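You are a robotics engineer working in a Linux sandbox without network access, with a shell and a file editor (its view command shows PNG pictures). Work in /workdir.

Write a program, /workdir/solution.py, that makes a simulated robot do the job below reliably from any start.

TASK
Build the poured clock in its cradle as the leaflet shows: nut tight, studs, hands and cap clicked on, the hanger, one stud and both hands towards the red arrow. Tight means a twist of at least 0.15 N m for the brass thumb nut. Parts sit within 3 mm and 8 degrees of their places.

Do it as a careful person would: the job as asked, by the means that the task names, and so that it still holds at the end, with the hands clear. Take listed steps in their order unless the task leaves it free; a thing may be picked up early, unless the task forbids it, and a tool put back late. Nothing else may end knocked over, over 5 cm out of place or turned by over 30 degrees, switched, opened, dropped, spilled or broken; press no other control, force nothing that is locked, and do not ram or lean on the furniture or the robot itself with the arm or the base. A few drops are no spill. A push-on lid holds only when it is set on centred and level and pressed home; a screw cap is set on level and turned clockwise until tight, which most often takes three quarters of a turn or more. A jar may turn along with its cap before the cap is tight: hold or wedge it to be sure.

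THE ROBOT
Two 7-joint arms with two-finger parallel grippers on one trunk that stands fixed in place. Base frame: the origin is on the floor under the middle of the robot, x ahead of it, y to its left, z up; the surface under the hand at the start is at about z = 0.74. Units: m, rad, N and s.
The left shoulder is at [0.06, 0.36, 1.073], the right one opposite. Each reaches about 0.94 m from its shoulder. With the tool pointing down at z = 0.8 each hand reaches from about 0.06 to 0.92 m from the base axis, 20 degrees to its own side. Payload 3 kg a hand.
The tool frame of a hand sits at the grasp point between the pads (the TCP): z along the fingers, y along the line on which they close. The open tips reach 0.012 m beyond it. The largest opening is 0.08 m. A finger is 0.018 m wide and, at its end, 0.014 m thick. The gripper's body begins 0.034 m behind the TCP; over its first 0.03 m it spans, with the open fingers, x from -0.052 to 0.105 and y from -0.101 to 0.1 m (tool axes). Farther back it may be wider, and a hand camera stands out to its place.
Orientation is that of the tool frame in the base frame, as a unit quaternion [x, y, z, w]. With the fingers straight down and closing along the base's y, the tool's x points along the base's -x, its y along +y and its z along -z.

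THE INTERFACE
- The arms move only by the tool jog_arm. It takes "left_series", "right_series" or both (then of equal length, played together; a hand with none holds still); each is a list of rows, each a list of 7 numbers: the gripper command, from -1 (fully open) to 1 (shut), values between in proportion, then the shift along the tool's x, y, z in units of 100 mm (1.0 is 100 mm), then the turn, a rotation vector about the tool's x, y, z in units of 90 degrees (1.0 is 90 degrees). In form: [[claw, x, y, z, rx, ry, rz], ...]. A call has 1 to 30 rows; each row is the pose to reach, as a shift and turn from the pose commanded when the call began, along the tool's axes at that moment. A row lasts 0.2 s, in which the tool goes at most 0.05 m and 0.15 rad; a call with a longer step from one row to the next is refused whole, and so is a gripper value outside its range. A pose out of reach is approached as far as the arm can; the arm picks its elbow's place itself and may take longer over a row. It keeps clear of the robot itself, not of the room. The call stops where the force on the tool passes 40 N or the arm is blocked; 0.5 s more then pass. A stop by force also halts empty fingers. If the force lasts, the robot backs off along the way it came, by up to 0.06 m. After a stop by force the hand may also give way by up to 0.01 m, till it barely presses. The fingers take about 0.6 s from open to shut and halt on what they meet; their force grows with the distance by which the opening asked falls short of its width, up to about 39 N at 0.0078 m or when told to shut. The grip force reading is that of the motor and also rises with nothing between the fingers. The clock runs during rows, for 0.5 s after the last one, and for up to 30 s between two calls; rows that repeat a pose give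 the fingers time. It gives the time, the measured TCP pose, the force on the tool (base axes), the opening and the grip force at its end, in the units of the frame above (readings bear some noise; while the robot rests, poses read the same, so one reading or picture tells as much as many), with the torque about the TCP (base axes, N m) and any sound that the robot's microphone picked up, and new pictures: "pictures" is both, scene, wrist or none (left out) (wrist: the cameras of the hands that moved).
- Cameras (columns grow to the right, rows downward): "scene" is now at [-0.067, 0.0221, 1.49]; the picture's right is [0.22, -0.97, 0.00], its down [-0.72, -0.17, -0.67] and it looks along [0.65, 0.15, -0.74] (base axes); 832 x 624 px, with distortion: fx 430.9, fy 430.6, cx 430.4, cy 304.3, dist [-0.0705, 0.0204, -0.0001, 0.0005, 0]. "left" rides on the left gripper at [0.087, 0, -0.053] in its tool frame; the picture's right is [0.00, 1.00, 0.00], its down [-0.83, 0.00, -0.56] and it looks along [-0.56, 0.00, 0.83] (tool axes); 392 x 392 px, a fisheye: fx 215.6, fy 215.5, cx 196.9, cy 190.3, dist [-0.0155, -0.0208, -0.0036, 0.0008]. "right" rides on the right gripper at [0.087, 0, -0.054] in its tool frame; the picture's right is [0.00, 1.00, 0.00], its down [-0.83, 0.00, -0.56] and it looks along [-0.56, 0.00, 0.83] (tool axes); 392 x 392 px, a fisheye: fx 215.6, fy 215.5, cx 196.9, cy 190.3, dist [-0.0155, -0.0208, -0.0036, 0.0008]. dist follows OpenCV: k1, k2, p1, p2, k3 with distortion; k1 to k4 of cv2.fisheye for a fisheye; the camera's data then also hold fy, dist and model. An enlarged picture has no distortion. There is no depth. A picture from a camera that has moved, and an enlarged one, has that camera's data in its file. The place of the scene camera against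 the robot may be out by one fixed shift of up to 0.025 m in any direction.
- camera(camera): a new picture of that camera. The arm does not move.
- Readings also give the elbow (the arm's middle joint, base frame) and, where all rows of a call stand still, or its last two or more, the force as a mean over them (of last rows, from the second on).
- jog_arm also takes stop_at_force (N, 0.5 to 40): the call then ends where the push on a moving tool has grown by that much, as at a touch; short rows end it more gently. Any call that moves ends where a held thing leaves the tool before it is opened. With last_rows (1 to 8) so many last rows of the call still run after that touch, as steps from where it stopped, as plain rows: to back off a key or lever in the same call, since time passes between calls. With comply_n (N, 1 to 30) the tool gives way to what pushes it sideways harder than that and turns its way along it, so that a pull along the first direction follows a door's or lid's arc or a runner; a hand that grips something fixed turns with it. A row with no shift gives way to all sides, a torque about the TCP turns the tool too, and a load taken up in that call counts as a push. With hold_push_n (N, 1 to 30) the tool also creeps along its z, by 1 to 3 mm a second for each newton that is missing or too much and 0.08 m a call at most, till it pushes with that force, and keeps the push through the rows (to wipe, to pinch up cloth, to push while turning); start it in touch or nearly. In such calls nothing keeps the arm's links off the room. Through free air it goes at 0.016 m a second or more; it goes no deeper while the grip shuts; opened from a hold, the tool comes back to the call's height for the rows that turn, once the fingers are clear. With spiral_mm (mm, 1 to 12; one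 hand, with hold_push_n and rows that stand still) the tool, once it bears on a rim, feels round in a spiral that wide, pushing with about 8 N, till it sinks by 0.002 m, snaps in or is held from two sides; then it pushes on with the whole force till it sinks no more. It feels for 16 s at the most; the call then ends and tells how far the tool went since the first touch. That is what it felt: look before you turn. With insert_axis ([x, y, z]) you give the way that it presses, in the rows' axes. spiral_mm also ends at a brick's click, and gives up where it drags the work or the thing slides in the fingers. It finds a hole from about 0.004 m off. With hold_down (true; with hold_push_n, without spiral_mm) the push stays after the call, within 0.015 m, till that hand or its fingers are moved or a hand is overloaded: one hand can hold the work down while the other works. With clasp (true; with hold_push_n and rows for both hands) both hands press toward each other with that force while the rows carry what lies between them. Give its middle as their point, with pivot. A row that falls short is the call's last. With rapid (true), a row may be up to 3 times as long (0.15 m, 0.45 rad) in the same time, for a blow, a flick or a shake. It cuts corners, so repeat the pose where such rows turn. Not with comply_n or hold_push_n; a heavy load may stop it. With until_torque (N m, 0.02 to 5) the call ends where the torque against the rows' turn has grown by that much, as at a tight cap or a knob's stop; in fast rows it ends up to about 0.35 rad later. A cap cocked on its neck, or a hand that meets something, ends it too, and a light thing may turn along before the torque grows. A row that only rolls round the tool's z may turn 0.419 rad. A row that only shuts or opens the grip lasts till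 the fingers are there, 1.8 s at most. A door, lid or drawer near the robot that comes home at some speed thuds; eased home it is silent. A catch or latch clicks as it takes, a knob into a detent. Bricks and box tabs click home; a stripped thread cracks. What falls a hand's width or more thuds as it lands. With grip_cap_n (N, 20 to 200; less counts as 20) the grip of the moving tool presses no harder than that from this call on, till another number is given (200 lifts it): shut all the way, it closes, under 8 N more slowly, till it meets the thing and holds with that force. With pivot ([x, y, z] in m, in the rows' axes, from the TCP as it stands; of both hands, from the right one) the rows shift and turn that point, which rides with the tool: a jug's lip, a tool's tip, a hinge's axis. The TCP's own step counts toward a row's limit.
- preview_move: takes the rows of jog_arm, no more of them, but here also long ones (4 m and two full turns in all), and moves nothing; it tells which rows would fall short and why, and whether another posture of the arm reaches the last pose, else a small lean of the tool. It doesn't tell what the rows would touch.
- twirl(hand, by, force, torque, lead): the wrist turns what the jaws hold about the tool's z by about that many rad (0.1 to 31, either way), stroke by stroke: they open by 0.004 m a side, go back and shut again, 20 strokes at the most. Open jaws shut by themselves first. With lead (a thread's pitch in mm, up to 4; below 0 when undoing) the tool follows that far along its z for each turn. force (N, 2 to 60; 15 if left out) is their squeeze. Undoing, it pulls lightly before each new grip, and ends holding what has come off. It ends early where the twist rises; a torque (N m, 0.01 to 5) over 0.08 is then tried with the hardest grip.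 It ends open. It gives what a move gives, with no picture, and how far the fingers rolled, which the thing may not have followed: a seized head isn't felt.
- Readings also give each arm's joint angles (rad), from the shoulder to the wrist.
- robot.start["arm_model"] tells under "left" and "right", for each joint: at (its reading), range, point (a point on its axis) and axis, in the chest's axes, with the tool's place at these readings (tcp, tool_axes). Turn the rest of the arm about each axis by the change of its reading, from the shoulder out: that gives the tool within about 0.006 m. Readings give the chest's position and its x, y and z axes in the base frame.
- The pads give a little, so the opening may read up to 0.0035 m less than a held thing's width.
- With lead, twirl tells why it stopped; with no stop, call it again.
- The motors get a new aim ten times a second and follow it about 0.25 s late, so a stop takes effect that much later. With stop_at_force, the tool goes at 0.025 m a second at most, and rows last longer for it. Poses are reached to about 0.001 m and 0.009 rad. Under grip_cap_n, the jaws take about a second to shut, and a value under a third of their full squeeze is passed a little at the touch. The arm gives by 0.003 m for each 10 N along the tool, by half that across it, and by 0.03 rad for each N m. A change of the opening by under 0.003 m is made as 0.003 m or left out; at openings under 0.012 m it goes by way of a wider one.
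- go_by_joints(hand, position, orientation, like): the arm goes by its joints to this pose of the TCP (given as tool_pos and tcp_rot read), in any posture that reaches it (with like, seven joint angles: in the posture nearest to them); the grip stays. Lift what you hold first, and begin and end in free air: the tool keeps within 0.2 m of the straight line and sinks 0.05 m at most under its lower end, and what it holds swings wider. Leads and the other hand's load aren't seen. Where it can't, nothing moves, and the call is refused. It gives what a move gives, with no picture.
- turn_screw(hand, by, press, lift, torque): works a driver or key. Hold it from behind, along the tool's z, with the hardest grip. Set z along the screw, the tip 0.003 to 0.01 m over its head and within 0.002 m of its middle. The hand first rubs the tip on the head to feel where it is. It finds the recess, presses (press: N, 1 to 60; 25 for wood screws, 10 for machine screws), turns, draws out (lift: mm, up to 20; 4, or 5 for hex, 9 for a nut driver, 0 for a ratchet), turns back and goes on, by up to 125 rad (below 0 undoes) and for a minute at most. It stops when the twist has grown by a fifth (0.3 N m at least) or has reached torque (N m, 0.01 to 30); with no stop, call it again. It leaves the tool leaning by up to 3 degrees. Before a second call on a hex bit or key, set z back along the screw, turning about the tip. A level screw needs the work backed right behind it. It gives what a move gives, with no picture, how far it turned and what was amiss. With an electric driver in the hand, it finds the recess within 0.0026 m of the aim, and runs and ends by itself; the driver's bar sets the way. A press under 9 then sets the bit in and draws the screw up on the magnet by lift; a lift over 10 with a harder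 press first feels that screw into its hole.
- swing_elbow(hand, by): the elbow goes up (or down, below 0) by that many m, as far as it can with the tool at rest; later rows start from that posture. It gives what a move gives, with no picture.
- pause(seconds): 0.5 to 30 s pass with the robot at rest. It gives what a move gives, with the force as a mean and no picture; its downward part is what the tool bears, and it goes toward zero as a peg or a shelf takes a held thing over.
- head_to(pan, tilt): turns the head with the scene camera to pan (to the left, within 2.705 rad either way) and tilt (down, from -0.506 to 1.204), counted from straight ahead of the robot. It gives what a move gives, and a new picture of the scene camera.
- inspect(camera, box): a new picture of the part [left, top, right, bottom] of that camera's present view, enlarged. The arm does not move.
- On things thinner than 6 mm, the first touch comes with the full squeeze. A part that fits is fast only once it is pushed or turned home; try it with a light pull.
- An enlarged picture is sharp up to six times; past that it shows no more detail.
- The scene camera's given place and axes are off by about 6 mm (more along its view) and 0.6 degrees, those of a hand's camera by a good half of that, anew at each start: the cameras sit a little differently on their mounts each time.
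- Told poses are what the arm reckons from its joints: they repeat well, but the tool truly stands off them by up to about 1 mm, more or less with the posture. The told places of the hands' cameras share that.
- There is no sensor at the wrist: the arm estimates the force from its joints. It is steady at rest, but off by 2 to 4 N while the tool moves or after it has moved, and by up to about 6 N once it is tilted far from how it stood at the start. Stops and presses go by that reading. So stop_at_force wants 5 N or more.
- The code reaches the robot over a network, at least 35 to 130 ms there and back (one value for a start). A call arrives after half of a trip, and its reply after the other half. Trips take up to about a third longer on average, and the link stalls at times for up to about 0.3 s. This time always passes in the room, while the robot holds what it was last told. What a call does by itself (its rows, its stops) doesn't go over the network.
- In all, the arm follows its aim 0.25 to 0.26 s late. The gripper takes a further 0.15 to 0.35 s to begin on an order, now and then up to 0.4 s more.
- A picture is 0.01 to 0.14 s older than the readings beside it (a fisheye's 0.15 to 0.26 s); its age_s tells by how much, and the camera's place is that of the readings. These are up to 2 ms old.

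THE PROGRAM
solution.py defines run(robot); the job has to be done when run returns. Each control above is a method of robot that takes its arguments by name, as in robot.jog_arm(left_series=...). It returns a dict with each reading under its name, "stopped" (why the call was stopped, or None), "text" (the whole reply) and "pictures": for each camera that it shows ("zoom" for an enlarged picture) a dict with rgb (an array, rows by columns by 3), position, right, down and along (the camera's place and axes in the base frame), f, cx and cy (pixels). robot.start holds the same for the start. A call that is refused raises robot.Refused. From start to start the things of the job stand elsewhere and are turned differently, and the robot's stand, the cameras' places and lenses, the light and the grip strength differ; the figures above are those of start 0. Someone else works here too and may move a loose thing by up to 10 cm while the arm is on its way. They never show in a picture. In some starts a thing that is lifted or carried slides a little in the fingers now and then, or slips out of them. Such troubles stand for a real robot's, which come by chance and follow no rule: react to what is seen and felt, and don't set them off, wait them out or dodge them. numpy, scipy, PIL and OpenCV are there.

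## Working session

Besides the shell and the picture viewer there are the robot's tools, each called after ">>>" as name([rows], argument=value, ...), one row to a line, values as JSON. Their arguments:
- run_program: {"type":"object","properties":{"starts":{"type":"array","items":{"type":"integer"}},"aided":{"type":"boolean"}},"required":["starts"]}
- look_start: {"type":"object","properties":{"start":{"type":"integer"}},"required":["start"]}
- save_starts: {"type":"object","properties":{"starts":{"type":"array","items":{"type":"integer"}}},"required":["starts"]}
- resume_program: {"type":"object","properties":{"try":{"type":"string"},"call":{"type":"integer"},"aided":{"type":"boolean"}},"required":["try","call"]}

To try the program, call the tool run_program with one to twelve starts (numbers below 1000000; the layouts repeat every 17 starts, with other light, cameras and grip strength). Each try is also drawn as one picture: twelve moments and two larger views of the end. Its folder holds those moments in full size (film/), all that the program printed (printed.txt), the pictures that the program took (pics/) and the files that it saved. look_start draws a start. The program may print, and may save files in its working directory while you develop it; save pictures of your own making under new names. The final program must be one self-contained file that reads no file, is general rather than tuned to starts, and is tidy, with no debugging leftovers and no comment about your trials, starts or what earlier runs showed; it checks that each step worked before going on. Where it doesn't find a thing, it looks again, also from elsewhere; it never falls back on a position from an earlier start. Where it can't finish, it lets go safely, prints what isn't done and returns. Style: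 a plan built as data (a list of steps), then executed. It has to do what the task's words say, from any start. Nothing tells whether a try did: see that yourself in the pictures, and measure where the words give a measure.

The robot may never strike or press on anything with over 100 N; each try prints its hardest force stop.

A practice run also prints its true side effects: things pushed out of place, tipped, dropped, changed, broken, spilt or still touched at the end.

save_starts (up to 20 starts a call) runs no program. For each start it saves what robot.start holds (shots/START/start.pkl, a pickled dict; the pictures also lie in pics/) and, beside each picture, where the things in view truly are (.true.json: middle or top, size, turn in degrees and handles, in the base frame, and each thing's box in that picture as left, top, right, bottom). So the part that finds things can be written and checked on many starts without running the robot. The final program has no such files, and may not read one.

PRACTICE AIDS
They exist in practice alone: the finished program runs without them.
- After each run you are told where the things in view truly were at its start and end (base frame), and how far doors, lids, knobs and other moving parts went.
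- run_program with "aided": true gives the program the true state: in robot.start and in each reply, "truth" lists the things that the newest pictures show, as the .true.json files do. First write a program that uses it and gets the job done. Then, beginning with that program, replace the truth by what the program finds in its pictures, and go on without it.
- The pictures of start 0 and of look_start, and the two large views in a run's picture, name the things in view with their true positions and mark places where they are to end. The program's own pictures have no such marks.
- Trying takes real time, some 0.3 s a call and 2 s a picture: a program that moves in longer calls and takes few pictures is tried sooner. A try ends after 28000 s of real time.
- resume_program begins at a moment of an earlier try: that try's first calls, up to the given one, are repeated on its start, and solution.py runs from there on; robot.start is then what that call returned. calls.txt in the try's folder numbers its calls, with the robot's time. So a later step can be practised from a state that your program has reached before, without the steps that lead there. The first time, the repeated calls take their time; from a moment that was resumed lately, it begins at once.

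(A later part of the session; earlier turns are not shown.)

>>> run_program(starts=[253,244,256,257,258,259,260,261,262,263,264,265], aided=true)

```text
start 253: the program ran to its end; ended at 1216 s after 618 calls; force stops 1, the hardest at 40 N; side effects: none; picture: runs/066_start253/film.png
truly, at the start (base frame, m): clock cradle middle [0.741, -0.081, 0.763], turned 160.0 degrees; black clock movement middle [0.621, 0.129, 0.773], turned -173.0 degrees; poured clock face middle [0.766, 0.261, 0.782], turned -82.0 degrees; brass thumb nut middle [0.684, -0.314, 0.753], turned -167.0 degrees; brass hour stud middle [0.813, -0.485, 0.747], turned -30.0 degrees; brass hour stud middle [0.867, -0.398, 0.756], turned 32.0 degrees; brass hour stud middle [0.759, -0.397, 0.756], turned -141.0 degrees; brass hour stud middle [0.794, -0.426, 0.756], turned -117.0 degrees; short yellow hand middle [0.74, -0.285, 0.759], turned -90.0 degrees; long white hand middle [0.749, -0.345, 0.759], turned -90.0 degrees; red centre cap middle [0.805, -0.302, 0.753], turned -47.0 degrees
truly, at the end (base frame, m): clock cradle middle [0.741, -0.081, 0.763], turned 159.0 degrees; black clock movement middle [0.742, -0.076, 0.794], turned 159.0 degrees; poured clock face middle [0.746, -0.067, 0.789], turned -110.0 degrees; brass thumb nut middle [0.746, -0.067, 0.796], turned -163.0 degrees; brass hour stud middle [0.722, -0.134, 0.794], turned -139.0 degrees; brass hour stud middle [0.68, -0.042, 0.794], turned 58.0 degrees; brass hour stud middle [0.771, 0.0, 0.794], turned -91.0 degrees; short yellow hand middle [0.739, -0.084, 0.805], turned 159.0 degrees; long white hand middle [0.736, -0.093, 0.811], turned 159.0 degrees; red centre cap middle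 [0.746, -0.067, 0.818], turned -23.0 degrees
The clock is built.

start 244: the program ran to its end; ended at 1096 s after 494 calls; force stops 0; side effects: none; picture: runs/066_start244/film.png
truly, at the start (base frame, m): clock cradle middle [0.686, -0.07, 0.763], turned 90.0 degrees; black clock movement middle [0.539, 0.274, 0.773], turned 166.0 degrees; poured clock face middle [0.7, 0.333, 0.782], turned -100.0 degrees; brass thumb nut middle [0.395, -0.247, 0.744], turned -66.0 degrees; brass hour stud middle [0.842, -0.361, 0.746], turned 92.0 degrees; brass hour stud middle [0.738, -0.201, 0.756], turned -161.0 degrees; brass hour stud middle [0.752, -0.285, 0.756], turned 69.0 degrees; brass hour stud middle [0.785, -0.42, 0.747], turned -42.0 degrees; short yellow hand middle [0.64, -0.235, 0.759], turned -90.0 degrees; long white hand middle [0.649, -0.295, 0.759], turned -90.0 degrees; red centre cap middle [0.724, -0.281, 0.753], turned -14.0 degrees
truly, at the end (base frame, m): clock cradle middle [0.687, -0.07, 0.763], turned 90.0 degrees; black clock movement middle [0.692, -0.07, 0.794], turned 90.0 degrees; poured clock face middle [0.701, -0.07, 0.789], turned -92.0 degrees; brass thumb nut middle [0.701, -0.07, 0.796], turned -69.0 degrees; brass hour stud middle [0.63, -0.068, 0.794], turned -149.0 degrees; brass hour stud middle [0.772, -0.072, 0.794], turned 154.0 degrees; brass hour stud middle [0.699, -0.141, 0.794], turned 86.0 degrees; brass hour stud middle [0.703, 0.001, 0.794], turned -102.0 degrees; short yellow hand middle [0.683, -0.069, 0.805], turned 88.0 degrees; long white hand middle [0.674, -0.07, 0.811], turned 90.0 degrees; red centre cap middle [0.701, -0.07, 0.818], turned 16.0 degrees; clock face board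 middle [0.651, 0.343, 0.759], turned -100.0 degrees
The clock is built.

start 256: the program ran to its end; ended at 1121 s after 539 calls; force stops 0; side effects: none; picture: runs/066_start256/film.png
truly, at the start (base frame, m): clock cradle middle [0.645, 0.154, 0.763], turned -64.0 degrees; black clock movement middle [0.381, 0.334, 0.764], turned 19.0 degrees; poured clock face middle [0.728, 0.45, 0.782], turned -90.0 degrees; brass thumb nut middle [0.571, -0.244, 0.753], turned 12.0 degrees; brass hour stud middle [0.72, -0.219, 0.756], turned -16.0 degrees; brass hour stud middle [0.697, -0.051, 0.756], turned 0.0 degrees; brass hour stud middle [0.617, -0.249, 0.756], turned 145.0 degrees; brass hour stud middle [0.74, -0.298, 0.746], turned 28.0 degrees; short yellow hand middle [0.634, -0.081, 0.759], turned -92.0 degrees; long white hand middle [0.641, -0.142, 0.759], turned -92.0 degrees; clock hand board middle [0.669, -0.148, 0.749], turned -92.0 degrees; clock face board middle [0.678, 0.45, 0.759], turned -90.0 degrees; clock leaflet middle [0.941, 0.169, 0.873], turned -90.0 degrees
truly, at the end (base frame, m): clock cradle middle [0.645, 0.154, 0.763], turned -64.0 degrees; black clock movement middle [0.639, 0.151, 0.794], turned -64.0 degrees; poured clock face middle [0.632, 0.147, 0.789], turned -65.0 degrees; brass thumb nut middle [0.631, 0.147, 0.796], turned 24.0 degrees; brass hour stud middle [0.601, 0.211, 0.794], turned 9.0 degrees; brass hour stud middle [0.696, 0.178, 0.794], turned 11.0 degrees; brass hour stud middle [0.662, 0.083, 0.794], turned 1.0 degrees; brass hour stud middle [0.567, 0.117, 0.794], turned -155.0 degrees; short yellow hand middle [0.647, 0.155, 0.805], turned -65.0 degrees; long white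 hand middle [0.655, 0.159, 0.811], turned -64.0 degrees; red centre cap middle [0.631, 0.147, 0.818], turned 114.0 degrees; clock face board middle [0.678, 0.45, 0.759], turned -90.0 degrees
The clock is built.

start 257: the program ran to its end; ended at 1329 s after 561 calls; force stops 0; side effects: none; picture: runs/066_start257/film.png
truly, at the start (base frame, m): clock cradle middle [0.724, 0.07, 0.763], turned -105.0 degrees; black clock movement middle [0.605, 0.279, 0.773], turned 65.0 degrees; poured clock face middle [0.76, 0.345, 0.782], turned -85.0 degrees; brass thumb nut middle [0.632, -0.375, 0.75], turned -14.0 degrees; short yellow hand middle [0.675, -0.188, 0.759], turned -86.0 degrees; long white hand middle [0.689, -0.248, 0.759], turned -86.0 degrees; clock hand board middle [0.718, -0.25, 0.749], turned -86.0 degrees; clock face board middle [0.71, 0.341, 0.759], turned -85.0 degrees
truly, at the end (base frame, m): clock cradle middle [0.724, 0.07, 0.763], turned -105.0 degrees; black clock movement middle [0.718, 0.072, 0.794], turned -106.0 degrees; poured clock face middle [0.709, 0.075, 0.789], turned -107.0 degrees; brass thumb nut middle [0.709, 0.075, 0.796], turned -96.0 degrees; brass hour stud middle [0.777, 0.054, 0.794], turned 14.0 degrees; brass hour stud middle [0.688, 0.007, 0.794], turned -103.0 degrees; brass hour stud middle [0.73, 0.143, 0.794], turned -62.0 degrees; brass hour stud middle [0.641, 0.096, 0.794], turned -44.0 degrees; short yellow hand middle [0.727, 0.071, 0.805], turned -103.0 degrees; long white hand middle [0.735, 0.068, 0.811], turned -106.0 degrees; red centre cap middle [0.709, 0.075, 0.818], turned -134.0 degrees
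nut tight, a stud hole to the arrow: the face has turned away from the arrow
The clock is built.

start 258: the program ran to its end; ended at 1032 s after 471 calls; force stops 0; side effects: none; picture: runs/066_start258/film.png
truly, at the start (base frame, m): clock cradle middle [0.678, 0.0, 0.763], turned -90.0 degrees; black clock movement middle [0.503, 0.188, 0.769], turned 115.0 degrees; poured clock face middle [0.728, 0.3, 0.782], turned -90.0 degrees; brass thumb nut middle [0.567, -0.256, 0.753], turned 158.0 degrees; brass hour stud middle [0.761, -0.281, 0.756], turned -11.0 degrees; brass hour stud middle [0.815, -0.264, 0.756], turned -17.0 degrees; brass hour stud middle [0.695, -0.299, 0.756], turned 93.0 degrees; brass hour stud middle [0.683, -0.198, 0.756], turned -173.0 degrees; short yellow hand middle [0.633, -0.233, 0.759], turned -98.0 degrees; long white hand middle [0.634, -0.294, 0.759], turned -98.0 degrees; red centre cap middle [0.735, -0.32, 0.753], turned -162.0 degrees; clock face board middle [0.678, 0.3, 0.759], turned -90.0 degrees; clock hand board middle [0.662, -0.303, 0.749], turned -98.0 degrees; clock leaflet middle [0.947, 0.016, 0.873], turned -89.0 degrees
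truly, at the end (base frame, m): clock cradle middle [0.679, 0.0, 0.763], turned -90.0 degrees; black clock movement middle [0.672, 0.001, 0.794], turned -90.0 degrees; poured clock face middle [0.663, 0.001, 0.789], turned -92.0 degrees; brass thumb nut middle [0.663, 0.001, 0.796], turned 150.0 degrees; brass hour stud middle [0.66, -0.07, 0.794], turned 17.0 degrees; brass hour stud middle [0.592, 0.004, 0.794], turned 13.0 degrees; brass hour stud middle [0.666, 0.072, 0.794], turned 122.0 degrees; brass hour stud middle [0.734, -0.002, 0.794], turned -165.0 degrees; short yellow hand middle [0.681, 0.001, 0.805], turned -90.0 degrees; long white hand middle [0.69, 0.0, 0.811], turned -91.0 degrees; red centre cap middle [0.663, 0.001, 0.818], turned -132.0 degrees
The clock is built.

start 259: the program ran to its end; ended at 1058 s after 483 calls; force stops 0; side effects: none; picture: runs/066_start259/film.png
truly, at the start (base frame, m): clock cradle middle [0.694, 0.037, 0.763], turned 104.0 degrees; black clock movement middle [0.513, 0.298, 0.773], turned 48.0 degrees; poured clock face middle [0.676, 0.332, 0.782], turned -97.0 degrees; brass thumb nut middle [0.397, -0.166, 0.744], turned -25.0 degrees; brass hour stud middle [0.739, -0.278, 0.756], turned 111.0 degrees; brass hour stud middle [0.671, -0.357, 0.756], turned -138.0 degrees; brass hour stud middle [0.824, -0.305, 0.756], turned 127.0 degrees; brass hour stud middle [0.711, -0.239, 0.756], turned 102.0 degrees; short yellow hand middle [0.64, -0.185, 0.759], turned -90.0 degrees; long white hand middle [0.649, -0.245, 0.759], turned -90.0 degrees; red centre cap middle [0.686, -0.169, 0.753], turned -86.0 degrees; clock face board middle [0.626, 0.337, 0.759], turned -97.0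 degrees; clock leaflet middle [0.947, 0.043, 0.873], turned -90.0 degrees
truly, at the end (base frame, m): clock cradle middle [0.695, 0.037, 0.763], turned 104.0 degrees; black clock movement middle [0.7, 0.037, 0.794], turned 104.0 degrees; poured clock face middle [0.709, 0.039, 0.789], turned -78.0 degrees; brass thumb nut middle [0.709, 0.04, 0.796], turned -13.0 degrees; brass hour stud middle [0.695, 0.109, 0.794], turned 152.0 degrees; brass hour stud middle [0.723, -0.03, 0.794], turned -112.0 degrees; brass hour stud middle [0.639, 0.025, 0.794], turned 155.0 degrees; brass hour stud middle [0.778, 0.054, 0.794], turned 115.0 degrees; short yellow hand middle [0.691, 0.036, 0.805], turned 101.0 degrees; long white hand middle [0.683, 0.033, 0.811], turned 104.0 degrees; red centre cap middle [0.709, 0.04, 0.818], turned -133.0 degrees; clock face board middle [0.626, 0.337, 0.759], turned -97.0 degrees
The clock is built.

start 260: the program ran to its end; ended at 1010 s after 458 calls; force stops 0; side effects: none; picture: runs/066_start260/film.png
truly, at the start (base frame, m): clock cradle middle [0.747, 0.002, 0.763], turned 0.0 degrees; black clock movement middle [0.568, 0.279, 0.772], turned -101.0 degrees; poured clock face middle [0.774, 0.276, 0.782], turned -89.0 degrees; brass thumb nut middle [0.564, -0.25, 0.749], turned 13.0 degrees; brass hour stud middle [0.8, -0.332, 0.756], turned -164.0 degrees; brass hour stud middle [0.782, -0.253, 0.756], turned 176.0 degrees; brass hour stud middle [0.666, -0.212, 0.756], turned -35.0 degrees; brass hour stud middle [0.791, -0.406, 0.756], turned -45.0 degrees; short yellow hand middle [0.686, -0.243, 0.759], turned -92.0 degrees; long white hand middle [0.693, -0.303, 0.759], turned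 -92.0 degrees; red centre cap middle [0.826, -0.176, 0.744], turned -116.0 degrees; clock face board middle [0.724, 0.274, 0.759], turned -89.0 degrees; clock hand board middle [0.721, -0.309, 0.749], turned -92.0 degrees
truly, at the end (base frame, m): clock cradle middle [0.747, 0.002, 0.763], turned 0.0 degrees; black clock movement middle [0.747, -0.003, 0.794], turned 1.0 degrees; poured clock face middle [0.748, -0.012, 0.789], turned -89.0 degrees; brass thumb nut middle [0.747, -0.012, 0.796], turned -37.0 degrees; brass hour stud middle [0.747, 0.059, 0.794], turned -133.0 degrees; brass hour stud middle [0.748, -0.083, 0.794], turned 178.0 degrees; brass hour stud middle [0.819, -0.011, 0.794], turned -64.0 degrees; brass hour stud middle [0.677, -0.012, 0.794], turned -15.0 degrees; short yellow hand middle [0.747, 0.006, 0.805], turned 0.0 degrees; long white hand middle [0.747, 0.015, 0.811], turned 0.0 degrees; red centre cap middle [0.747, -0.012, 0.818], turned -143.0 degrees
The clock is built.

start 261: the program ran to its end; ended at 1107 s after 510 calls; force stops 0; side effects: none; picture: runs/066_start261/film.png
truly, at the start (base frame, m): clock cradle middle [0.686, -0.07, 0.763], turned 90.0 degrees; black clock movement middle [0.539, 0.274, 0.773], turned 166.0 degrees; poured clock face middle [0.7, 0.333, 0.782], turned -100.0 degrees; brass thumb nut middle [0.395, -0.247, 0.744], turned -66.0 degrees; short yellow hand middle [0.64, -0.235, 0.759], turned -90.0 degrees; long white hand middle [0.649, -0.295, 0.759], turned -90.0 degrees; clock hand board middle [0.678, -0.3, 0.749], turned -90.0 degrees; clock face board middle [0.651, 0.342, 0.759], turned -100.0 degrees
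truly, at the end (base frame, m): clock cradle middle [0.687, -0.071, 0.763], turned 90.0 degrees; black clock movement middle [0.692, -0.071, 0.794], turned 91.0 degrees; poured clock face middle [0.701, -0.071, 0.789], turned -89.0 degrees; brass thumb nut middle [0.701, -0.071, 0.796], turned -63.0 degrees; brass hour stud middle [0.63, -0.073, 0.794], turned -139.0 degrees; brass hour stud middle [0.772, -0.07, 0.794], turned 155.0 degrees; brass hour stud middle [0.703, -0.142, 0.794], turned 87.0 degrees; brass hour stud middle [0.699, 0.0, 0.794], turned -100.0 degrees; short yellow hand middle [0.683, -0.071, 0.805], turned 91.0 degrees; long white hand middle [0.674, -0.07, 0.811], turned 87.0 degrees; red centre cap middle [0.701, -0.071, 0.818], turned 16.0 degrees; clock face board middle [0.651, 0.343, 0.759], turned -100.0 degrees
The clock is built.

start 262: the program ran to its end; ended at 1025 s after 461 calls; force stops 0; side effects: none; picture: runs/066_start262/film.png
truly, at the start (base frame, m): clock cradle middle [0.641, 0.084, 0.763], turned -114.0 degrees; black clock movement middle [0.35, 0.274, 0.764], turned 46.0 degrees; poured clock face middle [0.728, 0.35, 0.782], turned -90.0 degrees; brass thumb nut middle [0.545, -0.333, 0.753], turned 19.0 degrees; brass hour stud middle [0.719, -0.199, 0.756], turned 24.0 degrees; brass hour stud middle [0.757, -0.334, 0.756], turned 119.0 degrees; brass hour stud middle [0.645, -0.15, 0.756], turned -38.0 degrees; brass hour stud middle [0.788, -0.351, 0.756], turned 89.0 degrees; short yellow hand middle [0.637, -0.178, 0.759], turned -92.0 degrees; long white hand middle [0.645, -0.239, 0.759], turned -92.0 degrees; red centre cap middle [0.634, -0.287, 0.753], turned 179.0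 degrees; clock face board middle [0.678, 0.35, 0.759], turned -90.0 degrees; clock hand board middle [0.673, -0.244, 0.749], turned -92.0 degrees; clock leaflet middle [0.949, 0.056, 0.873], turned -90.0 degrees
truly, at the end (base frame, m): clock cradle middle [0.641, 0.084, 0.763], turned -113.0 degrees; black clock movement middle [0.634, 0.087, 0.794], turned -113.0 degrees; poured clock face middle [0.626, 0.09, 0.789], turned -114.0 degrees; brass thumb nut middle [0.626, 0.09, 0.796], turned 37.0 degrees; brass hour stud middle [0.654, 0.155, 0.794], turned 51.0 degrees; brass hour stud middle [0.597, 0.025, 0.794], turned 156.0 degrees; brass hour stud middle [0.69, 0.061, 0.794], turned -64.0 degrees; brass hour stud middle [0.561, 0.119, 0.794], turned 35.0 degrees; short yellow hand middle [0.643, 0.083, 0.805], turned -114.0 degrees; long white hand middle [0.651, 0.08, 0.811], turned -113.0 degrees; red centre cap middle [0.626, 0.09, 0.818], turned -145.0 degrees
The clock is built.

start 263: the program ran to its end; ended at 1150 s after 510 calls; force stops 0; side effects: none; picture: runs/066_start263/film.png
truly, at the start (base frame, m): clock cradle middle [0.756, 0.108, 0.763], turned -14.0 degrees; black clock movement middle [0.503, 0.332, 0.768], turned 131.0 degrees; poured clock face middle [0.745, 0.414, 0.782], turned -96.0 degrees; brass thumb nut middle [0.592, -0.137, 0.753], turned -121.0 degrees; brass hour stud middle [0.701, -0.089, 0.756], turned -61.0 degrees; brass hour stud middle [0.863, -0.103, 0.756], turned -124.0 degrees; brass hour stud middle [0.781, -0.284, 0.756], turned 47.0 degrees; brass hour stud middle [0.898, -0.134, 0.747], turned 165.0 degrees; short yellow hand middle [0.681, -0.125, 0.759],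 turned -89.0 degrees; long white hand middle [0.691, -0.184, 0.759], turned -89.0 degrees; red centre cap middle [0.751, -0.149, 0.753], turned 152.0 degrees; clock hand board middle [0.72, -0.189, 0.749], turned -89.0 degrees; clock face board middle [0.695, 0.419, 0.759], turned -96.0 degrees
truly, at the end (base frame, m): clock cradle middle [0.756, 0.108, 0.763], turned -14.0 degrees; black clock movement middle [0.754, 0.103, 0.794], turned -14.0 degrees; poured clock face middle [0.752, 0.095, 0.789], turned -105.0 degrees; brass thumb nut middle [0.752, 0.094, 0.796], turned -113.0 degrees; brass hour stud middle [0.82, 0.077, 0.794], turned 0.0 degrees; brass hour stud middle [0.733, 0.026, 0.794], turned -94.0 degrees; brass hour stud middle [0.77, 0.163, 0.794], turned 62.0 degrees; brass hour stud middle [0.683, 0.113, 0.794], turned 99.0 degrees; short yellow hand middle [0.756, 0.112, 0.805], turned -13.0 degrees; long white hand middle [0.757, 0.12, 0.811], turned -13.0 degrees; red centre cap middle [0.752, 0.094, 0.818], turned 168.0 degrees
fourth stud clicked in: the stud has slipped out of the fingers
The clock is built.

start 264: the program ran to its end; ended at 1168 s after 511 calls; force stops 0; side effects: none; picture: runs/066_start264/film.png
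truly, at the start (base frame, m): clock cradle middle [0.697, -0.054, 0.763], turned 77.0 degrees; black clock movement middle [0.53, 0.182, 0.773], turned 7.0 degrees; poured clock face middle [0.728, 0.262, 0.782], turned -89.0 degrees; brass thumb nut middle [0.527, -0.252, 0.753], turned -3.0 degrees; brass hour stud middle [0.692, -0.357, 0.756], turned -123.0 degrees; brass hour stud middle [0.684, -0.323, 0.756], turned 32.0 degrees; short yellow hand middle [0.627, -0.297, 0.759], turned -93.0 degrees; long white hand middle [0.633, -0.357, 0.759], turned -93.0 degrees; red centre cap middle [0.745, -0.337, 0.753], turned -70.0 degrees; clock hand board middle [0.661, -0.364, 0.749], turned -93.0 degrees; clock face board middle [0.678, 0.261, 0.759], turned -89.0 degrees
truly, at the end (base frame, m): clock cradle middle [0.698, -0.054, 0.763], turned 77.0 degrees; black clock movement middle [0.703, -0.056, 0.794], turned 77.0 degrees; poured clock face middle [0.711, -0.058, 0.789], turned -105.0 degrees; brass thumb nut middle [0.711, -0.058, 0.796], turned -3.0 degrees; brass hour stud middle [0.73, 0.011, 0.794], turned -91.0 degrees; brass hour stud middle [0.643, -0.039, 0.794], turned -173.0 degrees; brass hour stud middle [0.693, -0.126, 0.794], turned -104.0 degrees; brass hour stud middle [0.78, -0.076, 0.794], turned -14.0 degrees; short yellow hand middle [0.694, -0.053, 0.805], turned 77.0 degrees; long white hand middle [0.685, -0.051, 0.811], turned 77.0 degrees; red centre cap middle [0.711, -0.058, 0.818], turned -40.0 degrees; clock hand board middle [0.663, -0.365, 0.749], turned -93.0 degrees
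fourth stud clicked in: the stud has slipped out of the fingers
fourth stud clicked in: the stud has slipped out of the fingers
The clock is built.

start 265: the program ran to its end; ended at 1233 s after 560 calls; force stops 0; side effects: none; picture: runs/066_start265/film.png
truly, at the start (base frame, m): clock cradle middle [0.638, 0.122, 0.763], turned -5.0 degrees; black clock movement middle [0.562, 0.411, 0.77], turned 97.0 degrees; poured clock face middle [0.781, 0.493, 0.782], turned -91.0 degrees; brass thumb nut middle [0.529, -0.141, 0.753], turned -79.0 degrees; brass hour stud middle [0.62, -0.19, 0.756], turned -174.0 degrees; brass hour stud middle [0.7, -0.062, 0.756], turned -64.0 degrees; brass hour stud middle [0.745, -0.128, 0.756], turned 147.0 degrees; brass hour stud middle [0.841, -0.243, 0.747], turned -142.0 degrees; short yellow hand middle [0.64, -0.085, 0.759], turned -90.0 degrees; long white hand middle [0.649, -0.145, 0.759], turned -90.0 degrees; red centre cap middle [0.712, -0.209, 0.753], turned -26.0 degrees; clock hand board middle [0.678, -0.15, 0.749], turned -90.0 degrees; clock face board middle [0.731, 0.494, 0.759], turned -91.0 degrees
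truly, at the end (base frame, m): clock cradle middle [0.639, 0.122, 0.763], turned -5.0 degrees; black clock movement middle [0.638, 0.116, 0.794], turned -6.0 degrees; poured clock face middle [0.637, 0.106, 0.789], turned -97.0 degrees; brass thumb nut middle [0.637, 0.107, 0.796], turned -73.0 degrees; brass hour stud middle [0.707, 0.098, 0.794], turned -156.0 degrees; brass hour stud middle [0.645, 0.177, 0.794], turned -61.0 degrees; brass hour stud middle [0.628, 0.036, 0.794], turned 174.0 degrees; brass hour stud middle [0.566, 0.115, 0.794], turned -100.0 degrees; short yellow hand middle [0.639, 0.125, 0.805], turned -6.0 degrees; long white hand middle [0.639, 0.134, 0.811], turned -6.0 degrees; red centre cap middle [0.637, 0.107, 0.818], turned 22.0 degrees
first stud clicked in: the stud has slipped out of the fingers
cap clicked on: the cap has slipped out of the fingers
The clock is built.
```

```bash
cd /workdir; rm -rf /tmp/src_066; cp -r src /tmp/src_066; dev/mk final; cp solution.py /tmp/solution_066.py; python3 -m py_compile solution.py; rm -rf __pycache__; wc solution.py
```

```text
 1878 11964 95789 solution.py
```

>>> run_program(starts=[300,301,302,303,304,305,306,307,308,309,310,311])

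```text
start 300: the program ran to its end; ended at 1212 s after 528 calls; force stops 0; side effects: none; picture: runs/067_start300/film.png
truly, at the start (base frame, m): clock cradle middle [0.649, 0.102, 0.763], turned -85.0 degrees; black clock movement middle [0.545, 0.289, 0.773], turned -170.0 degrees; poured clock face middle [0.709, 0.389, 0.782], turned -84.0 degrees; brass thumb nut middle [0.524, -0.13, 0.749], turned 75.0 degrees; brass hour stud middle [0.71, -0.155, 0.756], turned 13.0 degrees; brass hour stud middle [0.822, -0.264, 0.756], turned -55.0 degrees; brass hour stud middle [0.679, -0.396, 0.746], turned -4.0 degrees; brass hour stud middle [0.705, -0.298, 0.756], turned -17.0 degrees; short yellow hand middle [0.64, -0.185, 0.759], turned -90.0 degrees; long white hand middle [0.649, -0.245, 0.759], turned -90.0 degrees; red centre cap middle [0.787, -0.351, 0.753], turned 172.0 degrees; clock face board middle [0.659, 0.384, 0.759], turned -84.0 degrees; clock hand board middle [0.678, -0.25, 0.749], turned -90.0 degrees; clock leaflet middle [0.942, 0.06, 0.873], turned -90.0 degrees
truly, at the end (base frame, m): clock cradle middle [0.648, 0.101, 0.763], turned -85.0 degrees; black clock movement middle [0.641, 0.101, 0.794], turned -84.0 degrees; poured clock face middle [0.632, 0.101, 0.789], turned -84.0 degrees; brass thumb nut middle [0.633, 0.1, 0.796], turned 91.0 degrees; brass hour stud middle [0.703, 0.108, 0.794], turned 17.0 degrees; brass hour stud middle [0.561, 0.093, 0.794], turned -18.0 degrees; brass hour stud middle [0.625, 0.171, 0.794], turned -142.0 degrees; brass hour stud middle [0.639, 0.03, 0.794], turned -158.0 degrees; short yellow hand middle [0.65, 0.101, 0.805], turned -85.0 degrees; long white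 hand middle [0.659, 0.102, 0.811], turned -85.0 degrees; red centre cap middle [0.633, 0.1, 0.818], turned 117.0 degrees; clock face board middle [0.659, 0.384, 0.759], turned -84.0 degrees
second stud clicked in: the stud has slipped out of the fingers
The clock is built.

start 301: the program ran to its end; ended at 2977 s after 2014 calls; force stops 0; side effects: none; picture: runs/067_start301/film.png
truly, at the start (base frame, m): clock cradle middle [0.728, 0.0, 0.763], turned -90.0 degrees; black clock movement middle [0.472, 0.232, 0.768], turned 122.0 degrees; poured clock face middle [0.727, 0.294, 0.782], turned -102.0 degrees; brass thumb nut middle [0.548, -0.191, 0.744], turned -34.0 degrees; short yellow hand middle [0.69, -0.235, 0.759], turned -90.0 degrees; long white hand middle [0.699, -0.295, 0.759], turned -90.0 degrees; clock face board middle [0.679, 0.304, 0.759], turned -102.0 degrees; clock hand board middle [0.728, -0.3, 0.749], turned -90.0 degrees
truly, at the end (base frame, m): clock cradle middle [0.728, 0.0, 0.763], turned -90.0 degrees; black clock movement middle [0.721, 0.0, 0.794], turned -90.0 degrees; poured clock face middle [0.712, 0.0, 0.789], turned -93.0 degrees; brass thumb nut middle [0.712, 0.0, 0.796], turned -31.0 degrees; brass hour stud middle [0.708, -0.071, 0.794], turned -44.0 degrees; brass hour stud middle [0.716, 0.071, 0.794], turned -1.0 degrees; brass hour stud middle [0.641, 0.004, 0.794], turned -170.0 degrees; brass hour stud middle [0.783, -0.005, 0.794], turned 158.0 degrees; short yellow hand middle [0.73, 0.0, 0.805], turned -89.0 degrees; long white hand middle [0.739, 0.0, 0.811], turned -90.0 degrees; red centre cap middle [0.46, 0.0, 0.744], turned -30.0 degrees
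cap clicked on: the cap does not go into its place
cap clicked on: the cap does not go into its place
cap clicked on: the cap does not go into its place
cap clicked on: the cap does not go into its place
cap clicked on: the cap does not go into its place
cap clicked on: the cap does not go into its place
cap clicked on: the cap does not go into its place
cap clicked on: the cap does not go into its place
cap clicked on: the cap does not go into its place
cap clicked on: the cap does not go into its place
Not done: cap clicked on

start 302: the program ran to its end; ended at 1060 s after 471 calls; force stops 0; side effects: none; picture: runs/067_start302/film.png
truly, at the start (base frame, m): clock cradle middle [0.694, 0.079, 0.763], turned -154.0 degrees; black clock movement middle [0.523, 0.412, 0.773], turned 82.0 degrees; poured clock face middle [0.709, 0.368, 0.782], turned -97.0 degrees; brass thumb nut middle [0.514, -0.317, 0.744], turned -164.0 degrees; brass hour stud middle [0.767, -0.166, 0.756], turned 10.0 degrees; brass hour stud middle [0.719, -0.337, 0.756], turned 12.0 degrees; brass hour stud middle [0.691, -0.216, 0.756], turned -100.0 degrees; brass hour stud middle [0.682, -0.279, 0.756], turned -177.0 degrees; short yellow hand middle [0.64, -0.185, 0.759], turned -90.0 degrees; long white hand middle [0.649, -0.245, 0.759], turned -90.0 degrees; clock hand board middle [0.678, -0.25, 0.749], turned -90.0 degrees; clock face board middle [0.66, 0.374, 0.759], turned -97.0 degrees
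truly, at the end (base frame, m): clock cradle middle [0.694, 0.079, 0.763], turned -154.0 degrees; black clock movement middle [0.691, 0.085, 0.794], turned -153.0 degrees; poured clock face middle [0.687, 0.094, 0.789], turned -65.0 degrees; brass thumb nut middle [0.687, 0.093, 0.796], turned -142.0 degrees; brass hour stud middle [0.656, 0.158, 0.794], turned 61.0 degrees; brass hour stud middle [0.622, 0.063, 0.794], turned 53.0 degrees; brass hour stud middle [0.751, 0.124, 0.794], turned -89.0 degrees; brass hour stud middle [0.717, 0.029, 0.794], turned -108.0 degrees; short yellow hand middle [0.695, 0.077, 0.805], turned -154.0 degrees; long white hand middle [0.699, 0.069, 0.811], turned -154.0 degrees; red centre cap middle [0.687, 0.093, 0.818], turned 113.0 degrees; clock face board middle [0.66, 0.374, 0.759], turned -97.0 degrees
The clock is built.

start 303: the program ran to its end; ended at 785 s after 297 calls; force stops 0; side effects: none; picture: runs/067_start303/film.png
truly, at the start (base frame, m): clock cradle middle [0.727, -0.038, 0.763], turned 79.0 degrees; black clock movement middle [0.56, 0.28, 0.773], turned 158.0 degrees; poured clock face middle [0.734, 0.273, 0.782], turned -78.0 degrees; brass thumb nut middle [0.448, -0.242, 0.744], turned -168.0 degrees; brass hour stud middle [0.788, -0.258, 0.756], turned -174.0 degrees; brass hour stud middle [0.687, -0.333, 0.756], turned -61.0 degrees; brass hour stud middle [0.891, -0.422, 0.747], turned 115.0 degrees; brass hour stud middle [0.819, -0.318, 0.756], turned 61.0 degrees; short yellow hand middle [0.69, -0.235, 0.759], turned -90.0 degrees; long white hand middle [0.699, -0.295, 0.759], turned -90.0 degrees; red centre cap middle [0.854, -0.407, 0.753], turned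 22.0 degrees; clock face board middle [0.685, 0.263, 0.759], turned -78.0 degrees; clock hand board middle [0.728, -0.3, 0.749], turned -90.0 degrees
truly, at the end (base frame, m): clock cradle middle [0.727, -0.038, 0.763], turned 79.0 degrees; black clock movement middle [0.648, 0.201, 0.791], turned 140.0 degrees; poured clock face middle [0.734, 0.273, 0.782], turned -78.0 degrees; brass thumb nut middle [0.448, -0.242, 0.744], turned -168.0 degrees; brass hour stud middle [0.788, -0.258, 0.756], turned -174.0 degrees; brass hour stud middle [0.687, -0.333, 0.756], turned -61.0 degrees; brass hour stud middle [0.891, -0.422, 0.747], turned 115.0 degrees; brass hour stud middle [0.819, -0.318, 0.756], turned 61.0 degrees; short yellow hand middle [0.69, -0.235, 0.759], turned -90.0 degrees; long white hand middle [0.699, -0.295, 0.759], turned -90.0 degrees; red centre cap middle [0.854, -0.407, 0.753], turned 22.0 degrees
movement into the nest, hanger to the arrow: the movement has slipped out of the fingers
movement into the nest, hanger to the arrow: the movement is not where it was seen
movement into the nest, hanger to the arrow: the movement is not where it was seen
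movement into the nest, hanger to the arrow: the movement is not where it was seen
movement into the nest, hanger to the arrow: the movement is not where it was seen
movement into the nest, hanger to the arrow: the movement is not where it was seen
movement into the nest, hanger to the arrow: the movement is not where it was seen
movement into the nest, hanger to the arrow: the movement is not where it was seen
movement into the nest, hanger to the arrow: the movement is not where it was seen
movement into the nest, hanger to the arrow: the movement is not where it was seen
Not done: movement into the nest, hanger to the arrow; face over the shaft; nut tight, a stud hole to the arrow; first stud clicked in; second stud clicked in; third stud clicked in; fourth stud clicked in; yellow hand clicked on, to the arrow; white hand clicked on, to the arrow; cap clicked on

start 304: the program ran to its end; ended at 1176 s after 541 calls; force stops 0; side effects: none; picture: runs/067_start304/film.png
truly, at the start (base frame, m): clock cradle middle [0.741, -0.081, 0.763], turned 160.0 degrees; black clock movement middle [0.621, 0.129, 0.773], turned -173.0 degrees; poured clock face middle [0.766, 0.261, 0.782], turned -82.0 degrees; brass thumb nut middle [0.684, -0.314, 0.753], turned -167.0 degrees; brass hour stud middle [0.813, -0.485, 0.747], turned -30.0 degrees; brass hour stud middle [0.867, -0.398, 0.756], turned 32.0 degrees; brass hour stud middle [0.759, -0.397, 0.756], turned -141.0 degrees; brass hour stud middle [0.794, -0.426, 0.756], turned -117.0 degrees; short yellow hand middle [0.74, -0.285, 0.759], turned -90.0 degrees; long white hand middle [0.749, -0.345, 0.759], turned -90.0 degrees; red centre cap middle [0.805, -0.302, 0.753],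 turned -47.0 degrees; clock hand board middle [0.778, -0.35, 0.749], turned -90.0 degrees; clock face board middle [0.716, 0.254, 0.759], turned -82.0 degrees
truly, at the end (base frame, m): clock cradle middle [0.741, -0.081, 0.763], turned 160.0 degrees; black clock movement middle [0.742, -0.076, 0.794], turned 160.0 degrees; poured clock face middle [0.744, -0.067, 0.789], turned -109.0 degrees; brass thumb nut middle [0.745, -0.067, 0.796], turned -154.0 degrees; brass hour stud middle [0.721, -0.135, 0.794], turned -151.0 degrees; brass hour stud middle [0.677, -0.044, 0.794], turned 59.0 degrees; brass hour stud middle [0.811, -0.09, 0.794], turned -114.0 degrees; brass hour stud middle [0.767, 0.0, 0.794], turned -89.0 degrees; short yellow hand middle [0.739, -0.084, 0.805], turned 162.0 degrees; long white hand middle [0.736, -0.093, 0.811], turned 160.0 degrees; red centre cap middle [0.745, -0.067, 0.818], turned -22.0 degrees
The clock is built.

start 305: the program ran to its end; ended at 1099 s after 482 calls; force stops 0; side effects: none; picture: runs/067_start305/film.png
truly, at the start (base frame, m): clock cradle middle [0.639, 0.116, 0.763], turned 103.0 degrees; black clock movement middle [0.529, 0.363, 0.773], turned 109.0 degrees; poured clock face middle [0.698, 0.428, 0.782], turned -94.0 degrees; brass thumb nut middle [0.546, -0.061, 0.753], turned -43.0 degrees; brass hour stud middle [0.647, -0.171, 0.756], turned -105.0 degrees; brass hour stud middle [0.682, -0.248, 0.756], turned -118.0 degrees; brass hour stud middle [0.694, -0.038, 0.756], turned 65.0 degrees; brass hour stud middle [0.723, -0.246, 0.756], turned 151.0 degrees; short yellow hand middle [0.623, -0.08, 0.759], turned -87.0 degrees; long white hand middle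 [0.635, -0.14, 0.759], turned -87.0 degrees; red centre cap middle [0.75, -0.149, 0.753], turned -75.0 degrees; clock face board middle [0.648, 0.431, 0.759], turned -94.0 degrees; clock hand board middle [0.664, -0.143, 0.749], turned -87.0 degrees; clock leaflet middle [0.938, 0.152, 0.873], turned -92.0 degrees
truly, at the end (base frame, m): clock cradle middle [0.64, 0.116, 0.763], turned 103.0 degrees; black clock movement middle [0.646, 0.116, 0.794], turned 103.0 degrees; poured clock face middle [0.655, 0.119, 0.789], turned -77.0 degrees; brass thumb nut middle [0.654, 0.118, 0.796], turned -33.0 degrees; brass hour stud middle [0.724, 0.135, 0.794], turned -46.0 degrees; brass hour stud middle [0.639, 0.188, 0.794], turned -91.0 degrees; brass hour stud middle [0.67, 0.05, 0.794], turned 62.0 degrees; brass hour stud middle [0.586, 0.104, 0.794], turned 178.0 degrees; short yellow hand middle [0.637, 0.114, 0.805], turned 103.0 degrees; long white hand middle [0.628, 0.113, 0.811], turned 102.0 degrees; red centre cap middle [0.654, 0.118, 0.818], turned -46.0 degrees; clock face board middle [0.648, 0.431, 0.759], turned -94.0 degrees
The clock is built.

start 306: the program ran to its end; ended at 1083 s after 480 calls; force stops 0; side effects: none; picture: runs/067_start306/film.png
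truly, at the start (base frame, m): clock cradle middle [0.697, 0.156, 0.763], turned 82.0 degrees; black clock movement middle [0.519, 0.473, 0.773], turned 141.0 degrees; poured clock face middle [0.715, 0.483, 0.782], turned -91.0 degrees; brass thumb nut middle [0.518, -0.181, 0.749], turned -162.0 degrees; brass hour stud middle [0.682, -0.274, 0.747], turned 53.0 degrees; brass hour stud middle [0.643, -0.219, 0.756], turned 173.0 degrees; brass hour stud middle [0.749, -0.214, 0.756], turned 124.0 degrees; brass hour stud middle [0.65, -0.114, 0.756], turned -118.0 degrees; short yellow hand middle [0.64, -0.085, 0.759], turned -90.0 degrees; long white hand middle [0.649, -0.145, 0.759], turned -90.0 degrees; red centre cap middle [0.696, -0.203, 0.753], turned -131.0 degrees; clock hand board middle [0.678, -0.15, 0.749], turned -90.0 degrees; clock face board middle [0.665, 0.485, 0.759], turned -91.0 degrees
truly, at the end (base frame, m): clock cradle middle [0.698, 0.157, 0.763], turned 82.0 degrees; black clock movement middle [0.703, 0.157, 0.794], turned 82.0 degrees; poured clock face middle [0.713, 0.156, 0.789], turned -98.0 degrees; brass thumb nut middle [0.712, 0.155, 0.796], turned 155.0 degrees; brass hour stud middle [0.702, 0.086, 0.794], turned -3.0 degrees; brass hour stud middle [0.723, 0.226, 0.794], turned -147.0 degrees; brass hour stud middle [0.642, 0.166, 0.794], turned 147.0 degrees; brass hour stud middle [0.783, 0.146, 0.794], turned -65.0 degrees; short yellow hand middle [0.694, 0.157, 0.805], turned 84.0 degrees; long white hand middle [0.685, 0.16, 0.811], turned 80.0 degrees; red centre cap middle [0.712, 0.155, 0.818], turned -109.0 degrees; clock face board middle [0.664, 0.485, 0.759], turned -91.0 degrees
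The clock is built.

start 307: the program ran to its end; ended at 1036 s after 460 calls; force stops 0; side effects: none; picture: runs/067_start307/film.png
truly, at the start (base frame, m): clock cradle middle [0.645, 0.154, 0.763], turned -64.0 degrees; black clock movement middle [0.381, 0.334, 0.764], turned 19.0 degrees; poured clock face middle [0.728, 0.45, 0.782], turned -90.0 degrees; brass thumb nut middle [0.571, -0.244, 0.753], turned 12.0 degrees; brass hour stud middle [0.72, -0.219, 0.756], turned -16.0 degrees; brass hour stud middle [0.697, -0.051, 0.756], turned 0.0 degrees; brass hour stud middle [0.617, -0.249, 0.756], turned 145.0 degrees; brass hour stud middle [0.74, -0.298, 0.746], turned 28.0 degrees; short yellow hand middle [0.634, -0.081, 0.759], turned -92.0 degrees; long white hand middle [0.641, -0.142, 0.759], turned -92.0 degrees; red centre cap middle [0.842, -0.233, 0.744], turned 88.0 degrees; clock hand board middle [0.669, -0.148, 0.749], turned -92.0 degrees; clock face board middle [0.678, 0.45, 0.759], turned -90.0 degrees; clock leaflet middle [0.941, 0.169, 0.873], turned -90.0 degrees
truly, at the end (base frame, m): clock cradle middle [0.646, 0.154, 0.763], turned -63.0 degrees; black clock movement middle [0.64, 0.151, 0.794], turned -63.0 degrees; poured clock face middle [0.632, 0.146, 0.789], turned -63.0 degrees; brass thumb nut middle [0.632, 0.147, 0.796], turned 23.0 degrees; brass hour stud middle [0.6, 0.21, 0.794], turned 12.0 degrees; brass hour stud middle [0.664, 0.083, 0.794], turned 12.0 degrees; brass hour stud middle [0.695, 0.179, 0.794], turned 174.0 degrees; brass hour stud middle [0.569, 0.114, 0.794], turned -152.0 degrees; short yellow hand middle [0.648, 0.155, 0.805], turned -63.0 degrees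; long white hand middle [0.656, 0.158, 0.811], turned -64.0 degrees; red centre cap middle [0.632, 0.147, 0.818], turned 113.0 degrees; clock face board middle [0.678, 0.45, 0.759], turned -90.0 degrees
The clock is built.

start 308: the program ran to its end; ended at 1183 s after 529 calls; force stops 0; side effects: none; picture: runs/067_start308/film.png
truly, at the start (base frame, m): clock cradle middle [0.724, 0.07, 0.763], turned -105.0 degrees; black clock movement middle [0.605, 0.279, 0.773], turned 65.0 degrees; poured clock face middle [0.76, 0.345, 0.782], turned -85.0 degrees; brass thumb nut middle [0.632, -0.375, 0.75], turned -14.0 degrees; brass hour stud middle [0.741, -0.201, 0.756], turned 4.0 degrees; brass hour stud middle [0.803, -0.28, 0.756], turned -124.0 degrees; brass hour stud middle [0.815, -0.148, 0.756], turned -149.0 degrees; short yellow hand middle [0.675, -0.188, 0.759], turned -86.0 degrees; long white hand middle [0.689, -0.248, 0.759], turned -86.0 degrees; red centre cap middle [0.806, -0.34, 0.753], turned -164.0 degrees; clock hand board middle [0.718, -0.25, 0.749], turned -86.0 degrees; clock face board middle [0.71, 0.341, 0.759], turned -85.0 degrees; clock leaflet middle [0.993, 0.05, 0.873], turned -90.0 degrees
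truly, at the end (base frame, m): clock cradle middle [0.724, 0.07, 0.763], turned -105.0 degrees; black clock movement middle [0.718, 0.072, 0.794], turned -105.0 degrees; poured clock face middle [0.709, 0.074, 0.789], turned -105.0 degrees; brass thumb nut middle [0.709, 0.075, 0.796], turned 88.0 degrees; brass hour stud middle [0.777, 0.056, 0.794], turned 12.0 degrees; brass hour stud middle [0.69, 0.006, 0.794], turned -105.0 degrees; brass hour stud middle [0.728, 0.143, 0.794], turned -66.0 degrees; brass hour stud middle [0.64, 0.093, 0.794], turned -11.0 degrees; short yellow hand middle [0.727, 0.07, 0.805], turned -105.0 degrees; long white hand middle [0.735, 0.067, 0.811], turned -107.0 degrees; red centre cap middle [0.709, 0.075, 0.818], turned -138.0 degrees
The clock is built.

start 309: the program ran to its end; ended at 998 s after 464 calls; force stops 0; side effects: none; picture: runs/067_start309/film.png
truly, at the start (base frame, m): clock cradle middle [0.678, 0.0, 0.763], turned -90.0 degrees; black clock movement middle [0.503, 0.188, 0.769], turned 115.0 degrees; poured clock face middle [0.728, 0.3, 0.782], turned -90.0 degrees; brass thumb nut middle [0.567, -0.256, 0.753], turned 158.0 degrees; brass hour stud middle [0.761, -0.282, 0.756], turned -11.0 degrees; brass hour stud middle [0.695, -0.299, 0.756], turned 93.0 degrees; brass hour stud middle [0.683, -0.199, 0.756], turned -173.0 degrees; short yellow hand middle [0.633, -0.233, 0.759], turned -98.0 degrees; long white hand middle [0.634, -0.294, 0.759], turned -98.0 degrees; red centre cap middle [0.734, -0.32, 0.753], turned -162.0 degrees; clock hand board middle [0.662, -0.303, 0.749], turned -98.0 degrees; clock face board middle [0.678, 0.3, 0.759], turned -90.0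 degrees; clock leaflet middle [0.947, 0.016, 0.873], turned -89.0 degrees
truly, at the end (base frame, m): clock cradle middle [0.679, -0.001, 0.763], turned -90.0 degrees; black clock movement middle [0.672, -0.001, 0.794], turned -90.0 degrees; poured clock face middle [0.663, -0.001, 0.789], turned -89.0 degrees; brass thumb nut middle [0.663, -0.001, 0.796], turned 143.0 degrees; brass hour stud middle [0.661, 0.07, 0.794], turned 22.0 degrees; brass hour stud middle [0.592, -0.003, 0.794], turned 15.0 degrees; brass hour stud middle [0.665, -0.072, 0.794], turned 125.0 degrees; brass hour stud middle [0.734, 0.0, 0.794], turned -158.0 degrees; short yellow hand middle [0.681, -0.001, 0.805], turned -90.0 degrees; long white hand middle [0.69, -0.001, 0.811], turned -89.0 degrees; red centre cap middle [0.663, -0.001, 0.818], turned -133.0 degrees
movement into the nest, hanger to the arrow: the movement is not where it was seen
The clock is built.

start 310: the program ran to its end; ended at 1263 s after 576 calls; force stops 0; side effects: none; picture: runs/067_start310/film.png
truly, at the start (base frame, m): clock cradle middle [0.694, 0.037, 0.763], turned 104.0 degrees; black clock movement middle [0.513, 0.298, 0.773], turned 48.0 degrees; poured clock face middle [0.676, 0.332, 0.782], turned -97.0 degrees; brass thumb nut middle [0.397, -0.166, 0.744], turned -25.0 degrees; brass hour stud middle [0.739, -0.278, 0.756], turned 111.0 degrees; brass hour stud middle [0.671, -0.357, 0.756], turned -138.0 degrees; brass hour stud middle [0.711, -0.239, 0.756], turned 102.0 degrees; short yellow hand middle [0.64, -0.185, 0.759], turned -90.0 degrees; long white hand middle [0.649, -0.245, 0.759], turned -90.0 degrees; red centre cap middle [0.686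, -0.169, 0.753], turned -86.0 degrees; clock face board middle [0.626, 0.337, 0.759], turned -97.0 degrees; clock hand board middle [0.678, -0.25, 0.749], turned -90.0 degrees
truly, at the end (base frame, m): clock cradle middle [0.694, 0.037, 0.763], turned 104.0 degrees; black clock movement middle [0.7, 0.038, 0.794], turned 105.0 degrees; poured clock face middle [0.709, 0.04, 0.789], turned -80.0 degrees; brass thumb nut middle [0.709, 0.04, 0.796], turned 35.0 degrees; brass hour stud middle [0.696, 0.11, 0.794], turned 153.0 degrees; brass hour stud middle [0.722, -0.03, 0.794], turned -112.0 degrees; brass hour stud middle [0.639, 0.027, 0.794], turned -95.0 degrees; brass hour stud middle [0.779, 0.053, 0.794], turned 113.0 degrees; short yellow hand middle [0.691, 0.035, 0.805], turned 105.0 degrees; long white hand middle [0.682, 0.033, 0.811], turned 104.0 degrees; red centre cap middle [0.709, 0.04, 0.818], turned -132.0 degrees; clock face board middle [0.626, 0.337, 0.759], turned -97.0 degrees
nut tight, a stud hole to the arrow: the nut has slipped out of the fingers
fourth stud clicked in: the stud has slipped out of the fingers
fourth stud clicked in: the stud has slipped out of the fingers
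The clock is built.

start 311: the program ran to its end; ended at 1035 s after 476 calls; force stops 0; side effects: none; picture: runs/067_start311/film.png
truly, at the start (base frame, m): clock cradle middle [0.747, 0.002, 0.763], turned 0.0 degrees; black clock movement middle [0.568, 0.279, 0.772], turned -101.0 degrees; poured clock face middle [0.774, 0.276, 0.782], turned -89.0 degrees; brass thumb nut middle [0.564, -0.25, 0.749], turned 13.0 degrees; brass hour stud middle [0.8, -0.332, 0.756], turned -164.0 degrees; brass hour stud middle [0.782, -0.253, 0.756], turned 176.0 degrees; brass hour stud middle [0.666, -0.212, 0.756], turned -35.0 degrees; brass hour stud middle [0.791, -0.406, 0.756], turned -45.0 degrees; short yellow hand middle [0.686, -0.243, 0.759], turned -92.0 degrees; long white hand middle [0.693, -0.303, 0.759], turned -92.0 degrees; red centre cap middle [0.826, -0.176, 0.744], turned -116.0 degrees; clock hand board middle [0.721, -0.309, 0.749], turned -92.0 degrees; clock face board middle [0.724, 0.274, 0.759], turned -89.0 degrees
truly, at the end (base frame, m): clock cradle middle [0.748, 0.002, 0.763], turned 0.0 degrees; black clock movement middle [0.747, -0.004, 0.794], turned 0.0 degrees; poured clock face middle [0.746, -0.013, 0.789], turned -91.0 degrees; brass thumb nut middle [0.747, -0.013, 0.796], turned 21.0 degrees; brass hour stud middle [0.745, -0.084, 0.794], turned -135.0 degrees; brass hour stud middle [0.748, 0.058, 0.794], turned -167.0 degrees; brass hour stud middle [0.817, -0.015, 0.794], turned -66.0 degrees; brass hour stud middle [0.675, -0.011, 0.794], turned -16.0 degrees; short yellow hand middle [0.747, 0.005, 0.805], turned 1.0 degrees; long white hand middle [0.747, 0.014, 0.811], turned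 0.0 degrees; red centre cap middle [0.747, -0.013, 0.818], turned -147.0 degrees
The clock is built.
```

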